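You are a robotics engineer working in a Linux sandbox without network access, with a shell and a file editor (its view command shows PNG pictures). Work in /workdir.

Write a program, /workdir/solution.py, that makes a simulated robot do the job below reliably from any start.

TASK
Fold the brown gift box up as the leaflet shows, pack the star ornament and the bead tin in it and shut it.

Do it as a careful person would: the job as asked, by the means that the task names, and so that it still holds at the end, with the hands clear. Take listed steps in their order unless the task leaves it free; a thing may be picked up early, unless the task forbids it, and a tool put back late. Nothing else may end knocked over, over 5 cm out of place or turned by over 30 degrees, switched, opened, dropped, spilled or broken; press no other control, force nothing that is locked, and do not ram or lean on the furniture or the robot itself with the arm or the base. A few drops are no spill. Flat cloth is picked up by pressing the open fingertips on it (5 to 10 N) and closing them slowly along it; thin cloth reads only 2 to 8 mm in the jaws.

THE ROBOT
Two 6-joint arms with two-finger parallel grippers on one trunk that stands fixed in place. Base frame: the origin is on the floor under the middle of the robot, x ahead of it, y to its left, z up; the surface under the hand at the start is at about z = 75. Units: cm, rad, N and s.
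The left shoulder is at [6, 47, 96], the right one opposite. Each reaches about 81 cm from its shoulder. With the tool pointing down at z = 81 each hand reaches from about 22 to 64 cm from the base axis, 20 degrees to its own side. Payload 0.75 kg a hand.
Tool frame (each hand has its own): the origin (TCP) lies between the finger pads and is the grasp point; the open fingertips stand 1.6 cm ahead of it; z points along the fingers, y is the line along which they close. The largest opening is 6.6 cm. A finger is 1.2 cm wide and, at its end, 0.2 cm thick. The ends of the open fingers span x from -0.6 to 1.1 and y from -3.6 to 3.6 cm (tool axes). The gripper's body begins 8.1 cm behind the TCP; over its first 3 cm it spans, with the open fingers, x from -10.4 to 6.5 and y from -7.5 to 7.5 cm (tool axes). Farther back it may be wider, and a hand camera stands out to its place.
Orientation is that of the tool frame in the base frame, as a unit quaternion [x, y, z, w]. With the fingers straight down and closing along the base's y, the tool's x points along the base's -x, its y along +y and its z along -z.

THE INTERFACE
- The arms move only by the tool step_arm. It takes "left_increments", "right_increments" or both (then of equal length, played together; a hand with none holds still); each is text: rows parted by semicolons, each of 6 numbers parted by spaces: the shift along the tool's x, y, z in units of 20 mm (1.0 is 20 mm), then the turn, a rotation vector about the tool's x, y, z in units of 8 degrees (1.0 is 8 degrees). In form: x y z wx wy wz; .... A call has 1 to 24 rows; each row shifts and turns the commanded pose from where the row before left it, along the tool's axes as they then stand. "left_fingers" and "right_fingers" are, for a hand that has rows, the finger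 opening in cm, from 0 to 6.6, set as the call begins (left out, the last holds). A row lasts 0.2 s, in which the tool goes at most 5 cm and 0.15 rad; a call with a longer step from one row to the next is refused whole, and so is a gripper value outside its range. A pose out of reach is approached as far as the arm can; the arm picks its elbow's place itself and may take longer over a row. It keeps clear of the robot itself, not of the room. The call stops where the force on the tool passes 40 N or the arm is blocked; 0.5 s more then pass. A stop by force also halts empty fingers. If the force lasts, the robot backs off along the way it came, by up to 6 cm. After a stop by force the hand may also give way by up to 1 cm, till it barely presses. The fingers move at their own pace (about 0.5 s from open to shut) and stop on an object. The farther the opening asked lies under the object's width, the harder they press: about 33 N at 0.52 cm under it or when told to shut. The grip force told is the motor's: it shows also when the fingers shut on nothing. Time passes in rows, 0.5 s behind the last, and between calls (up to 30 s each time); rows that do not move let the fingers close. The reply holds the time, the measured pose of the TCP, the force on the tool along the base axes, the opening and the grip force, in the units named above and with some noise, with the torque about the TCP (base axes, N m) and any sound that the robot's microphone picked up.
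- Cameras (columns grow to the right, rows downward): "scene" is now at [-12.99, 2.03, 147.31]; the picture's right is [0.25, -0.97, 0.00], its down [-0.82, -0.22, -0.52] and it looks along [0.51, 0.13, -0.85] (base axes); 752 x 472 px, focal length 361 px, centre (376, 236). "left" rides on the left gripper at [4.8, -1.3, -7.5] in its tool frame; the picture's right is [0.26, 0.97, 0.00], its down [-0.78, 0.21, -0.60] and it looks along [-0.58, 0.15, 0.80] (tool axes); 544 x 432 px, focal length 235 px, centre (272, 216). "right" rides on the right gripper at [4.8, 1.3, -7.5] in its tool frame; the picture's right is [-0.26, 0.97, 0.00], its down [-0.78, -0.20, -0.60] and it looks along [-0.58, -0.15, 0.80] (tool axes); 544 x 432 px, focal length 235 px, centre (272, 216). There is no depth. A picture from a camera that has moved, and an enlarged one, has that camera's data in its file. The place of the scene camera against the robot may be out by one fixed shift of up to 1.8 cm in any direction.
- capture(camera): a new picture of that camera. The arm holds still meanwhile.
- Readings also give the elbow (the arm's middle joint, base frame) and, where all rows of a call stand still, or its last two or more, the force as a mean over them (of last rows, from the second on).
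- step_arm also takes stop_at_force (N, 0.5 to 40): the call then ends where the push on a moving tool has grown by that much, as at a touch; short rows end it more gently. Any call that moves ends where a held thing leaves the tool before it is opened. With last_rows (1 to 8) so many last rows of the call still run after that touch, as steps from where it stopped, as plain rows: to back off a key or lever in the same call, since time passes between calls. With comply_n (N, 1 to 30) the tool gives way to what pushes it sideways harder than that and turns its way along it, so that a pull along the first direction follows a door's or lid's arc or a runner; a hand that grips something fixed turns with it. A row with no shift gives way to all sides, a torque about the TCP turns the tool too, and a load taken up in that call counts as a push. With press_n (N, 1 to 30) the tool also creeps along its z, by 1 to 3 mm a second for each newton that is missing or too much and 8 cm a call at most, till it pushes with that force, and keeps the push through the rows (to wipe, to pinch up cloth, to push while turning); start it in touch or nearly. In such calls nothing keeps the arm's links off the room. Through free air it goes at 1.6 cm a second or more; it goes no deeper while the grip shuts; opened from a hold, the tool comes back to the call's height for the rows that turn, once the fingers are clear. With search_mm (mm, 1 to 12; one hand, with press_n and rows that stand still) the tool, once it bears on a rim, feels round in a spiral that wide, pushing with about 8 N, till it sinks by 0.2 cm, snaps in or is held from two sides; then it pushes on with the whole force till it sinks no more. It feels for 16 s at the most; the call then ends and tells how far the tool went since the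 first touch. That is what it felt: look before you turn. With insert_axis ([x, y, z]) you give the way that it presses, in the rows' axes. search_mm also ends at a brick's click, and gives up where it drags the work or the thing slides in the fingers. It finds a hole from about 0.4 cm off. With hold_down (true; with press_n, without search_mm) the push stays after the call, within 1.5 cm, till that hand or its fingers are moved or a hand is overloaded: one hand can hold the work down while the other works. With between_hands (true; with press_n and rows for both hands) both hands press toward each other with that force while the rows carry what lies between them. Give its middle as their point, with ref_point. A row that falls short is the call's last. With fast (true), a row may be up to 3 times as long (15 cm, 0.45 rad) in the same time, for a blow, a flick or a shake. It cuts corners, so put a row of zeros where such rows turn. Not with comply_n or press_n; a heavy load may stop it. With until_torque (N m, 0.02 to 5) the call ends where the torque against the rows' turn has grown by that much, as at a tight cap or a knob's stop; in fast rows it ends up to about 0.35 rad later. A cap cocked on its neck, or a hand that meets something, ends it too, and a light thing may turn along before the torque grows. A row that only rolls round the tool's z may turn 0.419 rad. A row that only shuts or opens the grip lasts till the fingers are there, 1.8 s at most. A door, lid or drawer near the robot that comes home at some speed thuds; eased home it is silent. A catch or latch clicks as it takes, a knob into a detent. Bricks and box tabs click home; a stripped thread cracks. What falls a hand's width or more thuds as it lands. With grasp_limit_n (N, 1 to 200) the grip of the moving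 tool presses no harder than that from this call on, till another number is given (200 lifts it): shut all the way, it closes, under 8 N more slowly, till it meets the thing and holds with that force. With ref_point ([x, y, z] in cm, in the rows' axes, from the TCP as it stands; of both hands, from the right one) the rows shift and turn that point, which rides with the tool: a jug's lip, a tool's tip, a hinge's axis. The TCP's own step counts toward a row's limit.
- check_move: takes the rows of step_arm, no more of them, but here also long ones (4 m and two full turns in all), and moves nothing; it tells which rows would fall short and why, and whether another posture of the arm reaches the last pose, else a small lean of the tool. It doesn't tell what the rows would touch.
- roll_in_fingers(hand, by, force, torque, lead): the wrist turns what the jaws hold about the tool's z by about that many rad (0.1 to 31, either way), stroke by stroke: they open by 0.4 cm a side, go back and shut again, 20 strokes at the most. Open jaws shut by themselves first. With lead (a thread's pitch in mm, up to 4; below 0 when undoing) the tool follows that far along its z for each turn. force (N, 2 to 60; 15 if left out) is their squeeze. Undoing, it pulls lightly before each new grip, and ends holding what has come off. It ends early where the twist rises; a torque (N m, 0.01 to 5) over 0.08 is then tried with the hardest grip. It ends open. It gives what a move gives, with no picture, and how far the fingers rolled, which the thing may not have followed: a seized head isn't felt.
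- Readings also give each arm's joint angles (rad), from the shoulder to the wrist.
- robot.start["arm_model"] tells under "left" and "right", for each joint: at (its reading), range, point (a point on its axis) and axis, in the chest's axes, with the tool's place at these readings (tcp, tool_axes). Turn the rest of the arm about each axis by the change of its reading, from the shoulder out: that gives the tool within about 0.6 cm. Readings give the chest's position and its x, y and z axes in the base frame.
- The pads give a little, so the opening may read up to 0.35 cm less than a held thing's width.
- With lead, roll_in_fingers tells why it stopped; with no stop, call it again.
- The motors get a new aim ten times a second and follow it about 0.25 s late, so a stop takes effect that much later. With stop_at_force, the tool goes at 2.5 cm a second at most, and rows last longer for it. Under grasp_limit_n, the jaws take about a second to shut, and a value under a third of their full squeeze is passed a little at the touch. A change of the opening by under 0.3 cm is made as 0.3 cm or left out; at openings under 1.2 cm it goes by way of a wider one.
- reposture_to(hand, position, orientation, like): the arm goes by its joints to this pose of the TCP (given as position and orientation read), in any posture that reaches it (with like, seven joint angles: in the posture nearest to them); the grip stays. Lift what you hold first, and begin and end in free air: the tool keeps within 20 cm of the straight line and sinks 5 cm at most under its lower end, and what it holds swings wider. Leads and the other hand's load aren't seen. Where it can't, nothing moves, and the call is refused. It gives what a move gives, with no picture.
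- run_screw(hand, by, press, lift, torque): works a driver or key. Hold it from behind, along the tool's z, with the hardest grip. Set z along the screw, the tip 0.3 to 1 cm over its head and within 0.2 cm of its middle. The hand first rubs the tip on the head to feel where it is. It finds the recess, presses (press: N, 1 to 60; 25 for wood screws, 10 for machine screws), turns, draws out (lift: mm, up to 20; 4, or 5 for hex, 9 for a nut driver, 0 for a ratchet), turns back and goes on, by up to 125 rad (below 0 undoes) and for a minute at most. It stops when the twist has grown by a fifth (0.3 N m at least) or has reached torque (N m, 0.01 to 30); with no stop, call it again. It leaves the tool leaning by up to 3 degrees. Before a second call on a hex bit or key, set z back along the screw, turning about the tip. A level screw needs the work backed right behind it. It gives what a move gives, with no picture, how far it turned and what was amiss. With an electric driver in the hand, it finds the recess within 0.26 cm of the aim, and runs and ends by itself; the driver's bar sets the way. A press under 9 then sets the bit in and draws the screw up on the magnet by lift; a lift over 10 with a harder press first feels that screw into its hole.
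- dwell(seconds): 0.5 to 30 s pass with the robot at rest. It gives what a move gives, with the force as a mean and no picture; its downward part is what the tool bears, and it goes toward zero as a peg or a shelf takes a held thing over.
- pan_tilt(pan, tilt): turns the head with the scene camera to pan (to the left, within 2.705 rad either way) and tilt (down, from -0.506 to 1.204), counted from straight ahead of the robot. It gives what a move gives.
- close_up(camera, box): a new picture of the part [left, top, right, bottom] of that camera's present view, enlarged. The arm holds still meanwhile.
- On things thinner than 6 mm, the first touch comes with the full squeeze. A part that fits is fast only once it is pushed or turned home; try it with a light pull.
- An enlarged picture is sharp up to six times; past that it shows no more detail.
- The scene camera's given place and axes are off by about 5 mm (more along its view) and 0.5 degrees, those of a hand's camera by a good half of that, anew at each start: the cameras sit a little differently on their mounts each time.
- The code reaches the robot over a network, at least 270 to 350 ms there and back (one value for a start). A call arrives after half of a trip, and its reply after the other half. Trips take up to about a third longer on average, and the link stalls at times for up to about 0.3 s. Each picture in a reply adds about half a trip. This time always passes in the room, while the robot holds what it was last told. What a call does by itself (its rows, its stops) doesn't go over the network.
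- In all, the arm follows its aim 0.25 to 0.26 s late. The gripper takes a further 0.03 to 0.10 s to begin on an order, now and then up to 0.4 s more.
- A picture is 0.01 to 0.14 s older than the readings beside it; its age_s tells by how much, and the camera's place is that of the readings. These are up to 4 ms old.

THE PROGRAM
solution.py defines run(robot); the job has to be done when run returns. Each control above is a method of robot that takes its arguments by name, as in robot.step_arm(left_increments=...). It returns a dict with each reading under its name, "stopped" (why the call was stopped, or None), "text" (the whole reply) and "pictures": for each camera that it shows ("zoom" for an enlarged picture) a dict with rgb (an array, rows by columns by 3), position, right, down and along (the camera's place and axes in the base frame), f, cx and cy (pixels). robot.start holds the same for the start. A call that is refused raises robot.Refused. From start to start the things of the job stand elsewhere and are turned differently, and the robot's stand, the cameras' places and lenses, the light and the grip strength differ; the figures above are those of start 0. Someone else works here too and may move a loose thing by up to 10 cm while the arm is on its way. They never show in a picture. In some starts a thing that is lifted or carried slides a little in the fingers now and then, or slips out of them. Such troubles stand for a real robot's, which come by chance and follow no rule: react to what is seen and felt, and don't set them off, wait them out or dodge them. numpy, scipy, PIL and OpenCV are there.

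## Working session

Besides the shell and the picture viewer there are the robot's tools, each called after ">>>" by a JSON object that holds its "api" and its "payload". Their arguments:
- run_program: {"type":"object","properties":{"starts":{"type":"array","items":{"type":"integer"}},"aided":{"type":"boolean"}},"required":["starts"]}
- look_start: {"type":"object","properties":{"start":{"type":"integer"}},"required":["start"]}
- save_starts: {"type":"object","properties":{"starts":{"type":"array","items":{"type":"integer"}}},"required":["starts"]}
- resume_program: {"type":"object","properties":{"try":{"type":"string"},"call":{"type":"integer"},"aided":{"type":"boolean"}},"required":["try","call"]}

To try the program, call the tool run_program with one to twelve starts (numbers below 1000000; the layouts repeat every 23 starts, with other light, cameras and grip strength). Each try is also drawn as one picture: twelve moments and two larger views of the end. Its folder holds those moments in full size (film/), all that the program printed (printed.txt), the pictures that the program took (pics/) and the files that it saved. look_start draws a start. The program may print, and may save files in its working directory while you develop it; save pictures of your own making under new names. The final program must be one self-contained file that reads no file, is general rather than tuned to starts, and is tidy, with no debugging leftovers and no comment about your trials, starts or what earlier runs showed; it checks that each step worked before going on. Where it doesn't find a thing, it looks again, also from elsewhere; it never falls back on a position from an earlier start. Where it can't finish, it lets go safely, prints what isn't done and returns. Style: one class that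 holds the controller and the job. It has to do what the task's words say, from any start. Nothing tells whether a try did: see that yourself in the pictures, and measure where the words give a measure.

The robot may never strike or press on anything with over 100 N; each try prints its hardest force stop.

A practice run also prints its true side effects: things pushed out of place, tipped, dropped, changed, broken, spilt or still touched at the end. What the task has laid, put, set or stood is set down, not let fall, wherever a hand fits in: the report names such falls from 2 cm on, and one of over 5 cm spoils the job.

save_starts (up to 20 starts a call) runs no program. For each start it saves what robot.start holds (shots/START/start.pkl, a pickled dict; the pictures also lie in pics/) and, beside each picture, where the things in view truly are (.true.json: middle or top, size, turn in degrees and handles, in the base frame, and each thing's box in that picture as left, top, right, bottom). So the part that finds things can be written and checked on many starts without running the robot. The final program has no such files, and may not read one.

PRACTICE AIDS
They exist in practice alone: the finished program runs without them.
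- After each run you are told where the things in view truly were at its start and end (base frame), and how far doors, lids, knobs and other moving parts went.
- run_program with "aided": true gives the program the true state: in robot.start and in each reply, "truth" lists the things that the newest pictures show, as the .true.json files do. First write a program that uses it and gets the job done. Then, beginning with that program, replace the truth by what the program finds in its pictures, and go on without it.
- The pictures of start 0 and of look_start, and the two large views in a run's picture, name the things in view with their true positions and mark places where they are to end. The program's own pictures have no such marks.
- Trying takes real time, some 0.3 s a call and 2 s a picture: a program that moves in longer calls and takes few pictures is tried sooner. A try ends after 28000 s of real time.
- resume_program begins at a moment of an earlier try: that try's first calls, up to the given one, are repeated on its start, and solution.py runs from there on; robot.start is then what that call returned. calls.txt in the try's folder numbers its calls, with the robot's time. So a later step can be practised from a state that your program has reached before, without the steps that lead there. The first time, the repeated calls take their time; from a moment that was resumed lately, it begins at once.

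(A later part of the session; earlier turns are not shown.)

```bash
cd /workdir && cat job3.py job4.py job5.py job6.py
```

```text
from job2 import *
class M(K):
    def absorb(s):
        a=super().absorb(); return a
    def tot(s,name): return s.ang['top']+s.ang['inner']+s.ang['front'] if name=='inner' else s.ang[name]
    def raise_(s,name,goal,hands=HANDS,rho=40):
        for k in range(5):
            if s.tot(name)>goal: return True
            S=s.site(name,rho,hands); s.clear(S.h); keep=s.ang[name]; s.ang[name]=s.tot(name); s.pinch(S,rho)
    def wall(s,c,r,x=0,z=0.):
        R,t=BX.frames((np.eye(3),np.zeros(3)),dict(front=c[0],top=c[1],inner=c[2]))['inner']; return R@[x,13.94+r,z]+t
    def frontup(s,h='left',r=3.2):
        c0=[s.ang[k] for k in ('front','top','inner')]; best=None
        for g,phi,x in itertools.product((1,-1),range(-30,31,10),(-1,0,1)):
            f=lambda c,r=r,F=(0,0,0),g=g,phi=phi,x=x:s.at(s.wall(c,r,x,.15),rot([1,0,0],max(sum(c),45)-90)@rot([0,1,0],phi)@frame(-UP,[0,g,0]),TIP,F)
            C=[(a,b,b) for a,b in ((0,22.5),(20,15),(40,10),(60,5),(75,2),(90,0))]
            m=s.margin(h,[f(c0,8),f(c0)]+[f(c) for c in C]); cost=abs(phi)/20+abs(x)/5+30*max(0,.12-m)+.3*abs(s.ik(h,*f(c0)[:2])[0][5])
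            if best is None or cost<best[0]: best=cost,m,f,(g,phi,x)
        _,m,f,info=best; print('frontup',m,info)
        s.holder(other(h),np.vstack([balls(h,f(c)) for c in C]),[(0,-11),(0,-16),(0,-22)],12)
        s.travel(h,f(c0,8),f=2.2,z=86); s.locate(h)
        s.settle(h,f(c0,5.8)); s.go(h,f(c0),step=1.5); s.grip(h,0,3,grasp_limit_n=200); s.rec('held',h)
        s.go(h,*[f(c,F=np.array([0,-np.sin(np.radians(c[0])),np.cos(np.radians(c[0]))])*c[0]/20) for c in C],step=1); s.r.dwell(seconds=3); s.rec('top',h)
        s.go(h,f((70,5,5)),f((52,8,8)),step=1); s.go(h,f((52,8,8)),f((52,8,8)),f((52,8,8),8),f=2.5,free=True); s.rec('rest',h)
    def roll(s,h='left',r=3.9):
        c0=[s.ang[k] for k in ('front','top','inner')]; best=None
        steps=[(c0,42,6.2,0,0),((70,12,12),35,6.2,2,0),((88,25,25),30,6.2,3,0),((90,36,36),27,6.2,3.5,1),((90,46,46),25,None,4,3),((90,55,55),20,None,4,3),((90,63,63),14,None,4,3),((90,71,71),8,None,4,3),((90,79,79),3,None,4,2),((90,90,90),0,None,4,0)]
        for g,phi,x in itertools.product((1,-1),range(-30,31,10),(-3,0,3)):
            def f(c,lean,w,Fy=0,Fz=0,off=(0,0,0),g=g,phi=phi,x=x):
                P=s.wall(c,r,x)+off
                if w is None: w=(8.3-P[1])/np.cos(np.radians(lean))
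                return s.at(P,rot([1,0,0],-lean)@rot([0,1,0],phi)@frame(-UP,[0,g,0]),TIP-[0,g*w/2,0],(0,-Fy,-Fz)),w
            P=[f(*k)[0] for k in steps]; m=s.margin(h,P); cost=abs(phi)/20+abs(x)/5+30*max(0,.12-m)+.3*abs(s.ik(h,*P[0][:2])[0][5])
            if best is None or cost<best[0]: best=cost,m,f,(g,phi,x)
        _,m,f,info=best; print('roll',m,info)
        s.travel(h,f(c0,42,6.2,off=(0,4,3))[0],f=6.2,z=88); s.locate(h)
        s.settle(h,f(c0,42,6.2,off=(0,1.5,-.5))[0])
        for k in steps[1:]:
            w,o=f(*k); s.go(h,w,f=o,step=1,turn=4,grasp_limit_n=200); s.rec('%s %.1f'%(k[0],o),h)
        s.grip(h,0,3); s.rec('shut',h)
        s.go(h,f(*steps[-1][:3])[0],f=2.5,wait=2); s.lift(h,6); s.rec('rest',h)
from job3 import *
RECT={n:(p['poly'].min(0),p['poly'].max(0)) for n,p in BX.PANELS.items()}
def clearance(b,F,skip=()):
    m=99
    for n,(R,t) in F.items():
        if n in skip or (R[2,2]>.99 and t[2]<75.5 and t[2]>74.5): continue
        q=(b[:,:3]-t)@R; lo,hi=RECT[n]; d=np.c_[q[:,:2]-np.clip(q[:,:2],lo,hi),q[:,2]-.15]
        m=min(m,(np.linalg.norm(d,axis=1)-b[:,3]-.15).min())
    return m
class N(M):
    def holder(s,h,avoid,spots,F=8):
        best=None; Fr=BX.frames(s.B,s.ang)
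        for i,(x,y) in enumerate(spots):
            p=s.W([x,y,.3]); d=unit((arm.SH[h]-p)*[1,1,0])
            for lean,turn,yaw in itertools.product((0,15,25,35),(-50,-25,0,25,50),range(0,360,45)):
                if lean==0 and turn: continue
                e=rot(UP,turn)@d; R=rot(np.cross(UP,e),lean)@frame(-UP,rot(UP,yaw)@e); w=(p-R@TIP,R)
                m=s.margin(h,[w,(w[0]+4*UP,R)])
                if m<0: continue
                b=balls(h,w); low=(b[:11,2]-b[:11,3]).min()-75; c=clearance(b,Fr)
                cost=(y<-8)*5+i*.3+lean/40+30*max(0,.15-m)+.2*abs(s.ik(h,*w)[0][5])+max(0,3-gap(b,avoid))+max(0,4-low)+2*max(0,1.2-c)
                if best is None or cost<best[0]: best=cost,w,(x,y,lean,turn,yaw,m,gap(b,avoid),low,c)
        print('holder',h,np.array(best[2])); p,R=best[1]
        s.travel(h,(p+7*UP,R),f=0,z=88); s.locate(h)
        s.go(h,(p+.6*UP,R),(p,R),(p,R,(0,0,-F)),step=1.5)
    def frontup(s,pose,h='left',r=3.2,tot=106,up=48):
        c0=[s.ang[k] for k in ('front','top','inner')]; best=None; B0=s.B
        A=[(0,t,a-t) for a,t in zip(np.linspace(45,tot,5),(8,14,18,19,19))]; B=[(a,15,tot-15-a) for a in np.linspace(0,up,5)[1:]]; C=A+B
        for g,phi,x in itertools.product((1,-1),range(-30,31,5),(-1,0,1)):
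            f=lambda c,r=r,F=(0,0,0),g=g,phi=phi,x=x:s.at(s.wall(c,r,x,.15),rot([1,0,0],max(sum(c),45)-90)@rot([0,1,0],phi)@frame(-UP,[0,g,0]),TIP,F)
            s.B=B0; P=[f(c0,8),f(c0),f(A[0]),f(A[1]),f(A[2])]; s.B=BX.pose2(*pose); Q=[f(c) for c in C[2:]]
            m=s.margin(h,P+Q); cost=abs(phi)/20+abs(x)/5+30*max(0,.12-m)+.3*abs(s.ik(h,*P[0][:2])[0][5])
            if best is None or cost<best[0]: best=cost,m,f,(g,phi,x),Q
        _,m,f,info,Q=best; print('frontup',m,info); s.B=B0
        s.travel(h,f(c0,8),f=2.2,z=86); s.locate(h)
        s.settle(h,f(c0,5.8)); s.go(h,f(c0),step=1.5); s.grip(h,0,3,grasp_limit_n=200); s.rec('held',h)
        s.go(h,*[f(c) for c in A[:3]],step=1); s.carry(h,*pose,lift=.1); s.rec('carried',h)
        s.go(h,*[f(c,F=(0,0,-3)) for c in A[3:]],step=1)
        s.holder(other(h),np.vstack([balls(h,w) for w in Q+[s.at([0,7.8,2],DOWN,TIP)]]),[(0,0),(0,-2),(0,-4),(0,-11)],12); s.rec('curled',h)
        s.go(h,*[f(c,F=np.array([0,-np.sin(np.radians(c[0])),np.cos(np.radians(c[0]))])*5) for c in B],step=1); s.r.dwell(seconds=2.5); s.rec('top',h)
        e=(24,10,46); s.go(h,f(e),step=1); s.go(h,f(e),f(e),f(e,8),f=2.5,free=True); s.rec('rest',h)
    def roll(s,stage,h='left',r=3.7):
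        c0=[s.ang[k] for k in ('front','top','inner')]; best=None; a0,t0,i0=c0
        steps=[((50,t0,i0),45,5.6,0,0),((66,t0+2,58),42,5.6,1,0),((80,t0+3,64),34,5.6,1,1),((85,t0+5,78),24,5.6,0,2),((86,t0+7,95),15,5.4,0,4),((86,t0+8,112),9,None,0,4),((87,t0+10,128),4,None,0,3),((88,t0+14,140),0,None,0,2),((89,55,118),0,None,0,2),((90,90,90),0,None,0,0)]
        for g,phi,x in itertools.product((1,-1),range(-30,31,10),(-3,0,3)):
            tool=lambda lean,g=g,phi=phi:rot([1,0,0],-lean)@rot([0,1,0],phi)@frame(-UP,[0,g,0])
            def f(c,lean,w,Fy=0,Fz=0,off=(0,0,0),g=g,tool=tool,x=x):
                P=s.wall(c,r,x)+off
                if w is None:
                    l=np.radians(lean); a=np.radians(c[0]); u=np.array([np.cos(l),-np.sin(l)]); n=np.array([np.sin(a),-np.cos(a)]); top=[8.15,.15]+5.11*np.array([np.cos(a),np.sin(a)])+.15*n
                    w=min(6.2,(top-P[1:])@n/(n@u)) if lean<90-c[0] else (top-P[1:])@u
                return s.at(P,tool(lean),TIP-[0,g*w/2,0],(0,-Fy,-Fz)),w
            def e(a,F=0,d=0,tool=tool,x=x):
                u=np.array([0,np.cos(np.radians(a)),np.sin(np.radians(a))]); n=np.array([0,u[2],-u[1]])
                return s.at([x,8.15,.15]+(4.4+d)*u+.25*n,tool(45),TIP,-F*n)
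            P=[e(12,0,3),e(12),e(50),e(86)]+[f(*k)[0] for k in steps]; m=s.margin(h,P); cost=abs(phi)/20+abs(x)/5+30*max(0,.12-m)+.3*abs(s.ik(h,*P[0][:2])[0][5])
            if best is None or cost<best[0]: best=cost,m,f,e,(g,phi,x)
        _,m,f,e,info=best; print('roll',m,info)
        if stage==1:
            b=max(a0-8,9); p,R,_=e(b,0,4.5)
            s.travel(h,(p+3*UP,R),f=0,z=86); s.locate(h); s.settle(h,e(b,0,3.5),e(b,0,1.5)); s.go(h,e(b))
            s.go(h,*[e(a,F) for a,F in zip(np.linspace(a0,86,8),(1,4,5,5,5,5,5,5))],step=1); s.r.dwell(seconds=3); s.rec('up',h)
            s.go(h,e(70,3),e(55),e(40),e(40,0,3.5),free=True); s.rec('rest',h); return
        s.settle(h,f(*steps[0],off=(0,1.5,0))[0],f=5.6)
        for k in steps:
            w,o=f(*k); s.go(h,w,f=o,step=1,turn=4,grasp_limit_n=200); s.rec('%s %.1f'%(np.round(k[0]),o),h)
        s.grip(h,0,3); s.rec('shut',h)
        s.go(h,f(*steps[-1][:3])[0],f=2.5,wait=2); s.lift(h,9); s.rec('rest',h)
    def ear2(s,name,h,f,top,hold=4,sa=86):
        s.travel(h,f(s.ang[name],-3),f=2.5,z=86); s.locate(h); e0=s.ang[name]
        s.settle(h,f(e0,-.7)); s.go(h,f(e0),step=1.5); s.grip(h,0,3,grasp_limit_n=200)
        s.go(h,*[f(e,sa=sa) for e in np.linspace(e0,top,12)]); s.r.dwell(seconds=hold)
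        s.go(h,*[f(e,sa=sa) for e in np.linspace(top,88,6)]); s.go(h,f(86,sa=84),f(86,sa=84),f(86,-3,sa=84),f=2.5,free=True); s.rec('rest',h)
    def overside(s,name,top=147,press=16,r=4.2,hold=4):
        gx=1 if name[-1]=='L' else -1; best=None; a0=s.ang[name]
        for h,g,pos,phi in itertools.product(HANDS,(1,-1),(-5,0,5),range(-35,36,7)):
            z=(-gx*np.cos(np.radians(phi)),np.sin(np.radians(phi)))
            f=lambda a,r=r,F=0,g=g,pos=pos,z=z:s.on(name,{name:a},(gx*(7.65+r),pos),z,g,(0,0,-F),{name:min(a,133)})
            m=s.margin(h,[f(a0,7)]+[f(a) for a in np.linspace(a0,top,9)]); cost=abs(phi)/20+abs(pos)/12+30*max(0,.12-m)+.3*abs(s.ik(h,*f(90)[:2])[0][5])
            if best is None or cost<best[0]: best=cost,m,h,f,(g,pos,phi)
        _,m,h,f,info=best; print(name,h,m,info)
        s.clear(h); s.travel(h,f(a0,8),f=2.5,z=88); s.locate(h); a0=s.ang[name]
        s.settle(h,f(a0,5.8)); s.go(h,f(a0),step=1.5); s.grip(h,0,3,grasp_limit_n=200)
        s.go(h,*[f(a) for a in np.linspace(a0,130,7)],f(138,F=8),f(top,F=press),wait=2); s.rec('top',h)
        s.go(h,f(138,F=8),*[f(a) for a in np.linspace(130,95,5)]); s.r.dwell(seconds=hold)
        s.go(h,f(87)); s.go(h,f(86),f(86),f(86,8),f=2.5,free=True); s.rec('rest',h)
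    def upright(s,h='right',F=14):
        def spots(ang,k):
            Fr=BX.frames((np.eye(3),np.zeros(3)),ang)
            return [Fr['bear'+n][0]@[g*(11.55+k[i]),-13.52+1.92*k[i],.15]+Fr['bear'+n][1] for i,(n,g) in enumerate((('L',1),('R',-1)))]
        def fit():
            k=np.zeros(2)
            for it in range(6): k=np.clip(k+(3.4-np.abs(np.array(spots(s.ang,k))[:,0]))/2,0,1)
            return k
        def pose(side,g,lean,dz=0,F=0):
            a,b=spots({**s.ang,**({} if side is None else dict(sideL=side,sideR=side))},fit()); u=unit(a-b)
            return s.at((a+b)/2+dz*UP,rot(u,lean)@frame(-UP,g*u),TIP,(0,0,-F)),np.linalg.norm(a-b)-.2
        best=None; left=balls('left',s.at([0,7.8,1.6],DOWN,TIP))
        for g,lean in itertools.product((1,-1),(0,5,10,15,20)):
            w=pose(90,g,lean)[0]; m=s.margin(h,[w,pose(None,g,lean,4)[0]]); c=gap(balls(h,w),left); cost=lean/20+30*max(0,.12-m)+max(0,3-c)
            if best is None or cost<best[0]: best=cost,g,lean,m,c
        _,g,lean,m,c=best; print('upright',best,fit())
        s.travel(h,pose(None,g,lean,4)[0],f=6.6,z=86); s.locate(h,'up0'); s.settle(h,pose(None,g,lean,.8)[0]); s.rec('over',h)
        p,R,_=pose(None,g,lean)[0]; D=lambda dz,F:(p-dz*UP,R,(0,0,-F))
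        s.go(h,D(0,0),D(0,F),step=.4,wait=1); s.rec('on',h)
        a=(s.ang['sideL']+s.ang['sideR'])/2; n=int(np.ceil((92-a)/3))
        for k in range(1,n+1):
            t=np.radians(92-a)*k/n; s.go(h,D(4.6*t,F),f=6.6-2*4.6*t,wait=1,grasp_limit_n=7); s.rec('close %d'%k,h)
from job4 import *
def ballsv(h,p,R):
    c=p[...,None,:]+BODY[:,:3]@np.swapaxes(R,-1,-2); q=ikv(h,p,R)[0]; a=q[...,1]+arm.CRANK
    e=arm.SH[h]+arm.UPPER*np.stack([np.sin(a)*np.cos(q[...,0]),np.sin(a)*np.sin(q[...,0]),np.cos(a)],-1)
    fore=c[...,10:11,:]+(e[...,None,:]-c[...,10:11,:])*np.array([.2,.4,.6,.8,1])[:,None]
    return np.concatenate([c,fore],-2)
RAD=np.r_[BODY[:,3],[3.8]*5]
class O(N):
    def presses(s,h,spots):
        L=[(P,lean,turn,yaw) for P in spots for lean in (0,15,25,35,45) for turn in range(0,360 if lean else 1,30) for yaw in range(0,360,45)]
        R=np.array([s.B[0]@rot(rot(UP,t)@[1,0,0],l)@frame(-UP,rot(UP,y)@[0,1,0]) for _,l,t,y in L]); p=np.array([s.W(k[0]) for k in L])-R@TIP
        m=marginv(h,np.stack([p,p+3*UP],1)-s.cal(h)[1],np.stack([R,R],1)); ok=m>.08
        return [k for k,o in zip(L,ok) if o],p[ok],R[ok],m[ok]
    def roll2(s,h='left',r=3.7):
        c0=[s.ang[k] for k in ('front','top','inner')]; best=None; a0,t0,i0=c0; o=other(h)
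        steps=[((50,t0,i0),45,5.6,0,0),((68,t0+2,58),42,5.6,1,0),((82,t0+3,64),34,5.6,1,1),((87,t0+5,78),24,5.6,0,2),((88,t0+7,95),15,5.4,0,3),((88,t0+8,112),9,None,0,3),((88,t0+10,128),4,None,0,3),((89,t0+14,138),0,None,0,2),((90,35,130),0,None,0,2),((90,55,125),0,None,0,0)]
        L,pp,RR,mm=s.presses(o,[(x,7.65,5.8) for x in (-6,-4,4,6)]); C=np.stack([ballsv(o,pp+k*UP,RR) for k in (0,2.5)],1).reshape(len(L),-1,3); rad=np.tile(RAD,2)
        base=np.array([k[1]/30 for k in L])+30*np.maximum(0,.15-mm)+.1*np.abs(ikv(o,pp,RR)[0][:,5]); hold=balls(o,s.goal(o))
        for g,phi,x in itertools.product((1,-1),range(-30,31,10),(-5,-2.5,0,2.5,5)):
            tool=lambda lean,g=g,phi=phi:rot([1,0,0],-lean)@rot([0,1,0],phi)@frame(-UP,[0,g,0])
            def f(c,lean,w,Fy=0,Fz=0,off=(0,0,0),g=g,tool=tool,x=x):
                P=s.wall(c,r,x)+off
                if w is None:
                    l=np.radians(lean); a=np.radians(c[0]); u=np.array([np.cos(l),-np.sin(l)]); n=np.array([np.sin(a),-np.cos(a)]); top=[8.15,.15]+5.11*np.array([np.cos(a),np.sin(a)])+.15*n
                    w=min(6.2,(top-P[1:])@n/(n@u)) if lean<90-c[0] else (top-P[1:])@u
                return s.at(P,tool(lean),TIP-[0,g*w/2,0],(0,-Fy,-Fz)),w
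            P=[f(*k)[0] for k in steps]; m=s.margin(h,P)
            if m<0: continue
            b=balls(h,P[-1]); G=(np.linalg.norm(C[:,:,None]-b[:,:3],axis=-1)-rad[:,None]-b[:,3]).min((1,2)); c=base+2*np.maximum(0,2.5-G); i=c.argmin()
            cost=c[i]+abs(phi)/30+30*max(0,.12-m)+.1*abs(s.ik(h,*P[0][:2])[0][5])+2*max(0,2.5-gap(b,hold))
            if best is None or cost<best[0]: best=cost,m,f,(g,phi,x,L[i],G[i],mm[i],gap(b,hold)),pp[i],RR[i]
        _,m,f,info,p,R=best; print('roll',m,info)
        s.travel(h,f(*steps[0],off=(0,2.5,.5))[0],f=5.6,z=84); s.locate(h); s.settle(h,f(*steps[0],off=(0,1.2,0))[0])
        for k in steps:
            w,u=f(*k); s.go(h,w,f=u,step=1,turn=4,grasp_limit_n=200); s.rec('%s %.1f'%(np.round(k[0]),u),h)
        s.grip(h,0,3); s.rec('shut',h); ckpt(s,'shut')
        q,Q=s.goal(o); s.go(o,(q,Q),(q+3*UP,Q),free=True); s.rec('free',h)
        s.travel(o,(p+2.5*UP-6*s.V([0,1,0]),R),f=0,z=85); s.go(o,(p+2.5*UP,R),free=True); s.locate(o,'pr'); s.settle(o,(p+.7*UP,R)); s.rec('over',o); ckpt(s,'over')
        for F in (8,14,20,25): s.go(o,(p-.02*F*UP,R,(0,0,-F)),wait=1); s.rec('F%d'%F,o)
        s.grip(h,1.5,3); s.rec('eased',o); s.grip(h,0,3); s.rec('shut',o)
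        s.go(o,(p,R),(p+3*UP,R),free=True); s.rec('up',o)
        s.grip(h,3,3); s.rec('open',o)
from job5 import *
class P6(O):
    fixed=False
    def setbox(s):
        if not s.fixed: super().setbox()
    def choose(s,tag,h,options,make,avoid=None):
        best=None
        for k in itertools.product(*options):
            f,P,cost=make(*k); m=s.margin(h,P)
            if m<-.3: continue
            q6=np.array([s.ik(h,*w[:2])[0][5] for w in P])
            if len(P)>1 and np.abs(np.diff(q6)).max()>2.5: m=-1
            G=9 if avoid is None else gap(np.vstack([balls(h,w) for w in P]),avoid)
            if os.environ.get('V'): print(k,'%.2f %.1f %.1f'%(m,G,cost),np.abs(q6).max())
            c=cost+30*max(0,.15-m)+.1*np.abs(q6).max()+2*max(0,2.5-G)
            if best is None or c<best[0]: best=c,f,k,m,G,cost
        print(tag,h,best[2],'margin %.2f gap %.1f cost %.1f'%best[3:]); return best[1]
    def click(s,h='left',o='right'):
        p,R=s.goal(o); p=p-.7*UP; q,Q=s.goal(h)
        s.go(o,(p,R),(p-.4*UP,R,(0,0,-15)),wait=1)
        s.go(h,(q-.3*UP,Q,(0,0,-6)),f=0,grasp_limit_n=11,wait=4)
        for F in (22,30): s.go(o,(p-.4*UP,R,(0,0,-F)),wait=4)
        s.go(o,(p,R),(p+3*UP,R),free=True); s.go(h,(q-.3*UP,Q),f=2,wait=1); s.rec('clicked',o)
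    def holdfront(s,x=0,h='left'):
        def make(g,phi,x):
            f=lambda z,F=0:s.at([x,7.82,z],rot([0,1,0],phi)@frame(-UP,[0,g,0]),TIP,(0,0,-F))
            return f,[f(8),f(2)],abs(phi)/20+abs(x)/5+abs(s.ik(h,*f(2)[:2])[0][5]-s.q[h][5])/3
        f=s.choose('hold',h,((1,-1),range(-30,31,10),(-3,0,3)),make)
        s.lift(h,6,f=2.5); s.go(h,f(8),free=True); s.locate(h); s.settle(h,f(6.2)); s.go(h,f(2),step=1.5); s.grip(h,0,3,grasp_limit_n=200); s.rec('front held',h)
    def backup(s,tilt=25,h='right',o='left',r=1.8):
        A,a=s.B; q,Q=s.goal(o); e=s.W([0,8.3,0])
        def tilted(t): T=rot(A[:,0],-t); return (T@A,T@(a-e)+e),(T@(q-e)+e,T@Q)
        path=[(tilt*(1-k),47*k-2,0) for k in np.linspace(0,1,9)]; more=[(0,60,0),(0,75,0),(0,91,3)]; lid=[(0,75,22),(0,56,45)]
        def make(g,phi,x):
            def f(t,b,l,r=r):
                s.B=tilted(t)[0]; w=s.on('flap',dict(back=b,lid=l,flap=0),(x,-28.5-r),(np.sin(np.radians(phi)),np.cos(np.radians(phi))),g); s.B=A,a; return w
            return f,[f(*path[0],7)]+[f(*k) for k in path[::2]+more+lid],abs(phi)/20+abs(x)/5
        f=s.choose('backup',h,((1,-1),range(-30,31,10),(-3,0,3)),make,balls(o,(q,Q)))
        s.travel(h,f(*path[0],9),f=6.4,z=98); s.fixed=True
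        s.go(o,*[tilted(t)[1] for t in np.linspace(0,tilt,6)],turn=4); s.B=tilted(tilt)[0]; s.rec('tilted',h); s.B=A,a
        s.go(h,f(*path[0],5.5),f(*path[0]),step=1.5); s.grip(h,0,3,grasp_limit_n=200); s.rec('held',h); assert s.opening(h)>.1
        s.move({h:[f(*k) for k in path],o:[tilted(k[0])[1] for k in path]},step=9,turn=20); s.fixed=False; s.rec('down',h)
        s.go(h,*[f(*k) for k in more],step=2.5); s.r.dwell(seconds=3); s.rec('top',h)
        s.go(h,*[f(*k) for k in lid],step=2.5); s.r.dwell(seconds=2); s.rec('lid',h); s.go(h,f(0,52,19),step=2.5); s.go(h,f(0,52,19),f(0,52,19),f(0,52,19,8),f=3.5,free=True); s.rec('rest',h)
    def wing(s,name,top=147,h='right',r=3.,depth=1.8):
        gx=1 if name[-1]=='L' else -1
        def make(g,psi):
            z=(-gx*np.sin(np.radians(psi)),np.cos(np.radians(psi)))
            f=lambda w,d=depth:s.on(name,{name:w},(gx*(7.18+r)+z[0]*(d-depth),-26.6+depth+z[1]*(d-depth)),z,g)
            c=clearance(balls(h,f(top))[:13],BX.frames(s.B,s.ang),(name,))
            return f,[f(0,-3)]+[f(w) for w in np.linspace(0,top,7)]+[f(86,-3)],psi/30+3*max(0,.3-c)
        f=s.choose(name,h,((1,-1),(0,8,16,24,32)),make,balls(other(h),s.goal(other(h))))
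        s.travel(h,f(s.ang[name],-3),f=3,z=100); s.locate(h,name); e0=s.ang[name]
        s.settle(h,f(e0,-.7)); s.go(h,f(e0),step=1.5); s.grip(h,0,3,grasp_limit_n=200); s.rec('held',h)
        g=f; B=s.B; keep=dict(s.ang)
        s.go(h,*[f(e) for e in np.linspace(e0,top,12)]); s.r.dwell(seconds=4); s.rec('top',h); s.B=B; s.ang.update(keep)
        s.go(h,*[f(e) for e in np.linspace(top,88,6)]); s.go(h,f(86),f(86),f(86,-3),f=2.5,free=True); s.rec('rest',h)
    def flap(s,top=110,h='right',r=1.8):
        b0,l0,f0=s.ang['back'],s.ang['lid'],s.ang['flap']
        path=[(b0,l0,f0),(b0-5,l0-5,30),(b0-12,l0-12,60),(35,3,85),(33,0,top)]; back=[(35,3,85),(45,10,68),(58,22,64),(52,19,64)]
        def make(g,phi,x):
            f=lambda b,l,a,r=r:s.on('flap',dict(back=b,lid=l,flap=a),(x,-28.5-r),(np.sin(np.radians(phi)),np.cos(np.radians(phi))),g)
            return f,[f(*path[0],7)]+[f(*k) for k in path+back]+[f(*back[-1],7)],abs(phi)/20+abs(x)/5
        f=s.choose('flap',h,((1,-1),range(-40,41,10),(-3,0,3)),make,balls(other(h),s.goal(other(h))))
        s.travel(h,f(*path[0],7),f=3,z=102); s.locate(h,'flap')
        s.settle(h,f(*path[0],5)); s.go(h,f(*path[0]),step=1.5); s.grip(h,0,3,grasp_limit_n=200); s.rec('held',h)
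        s.go(h,*[f(*k) for k in path],step=2); s.r.dwell(seconds=4); s.rec('top',h)
        s.go(h,*[f(*k) for k in back],step=2); s.go(h,f(*back[-1]),f(*back[-1]),f(*back[-1],7),f=3,free=True); s.rec('rest',h)
```

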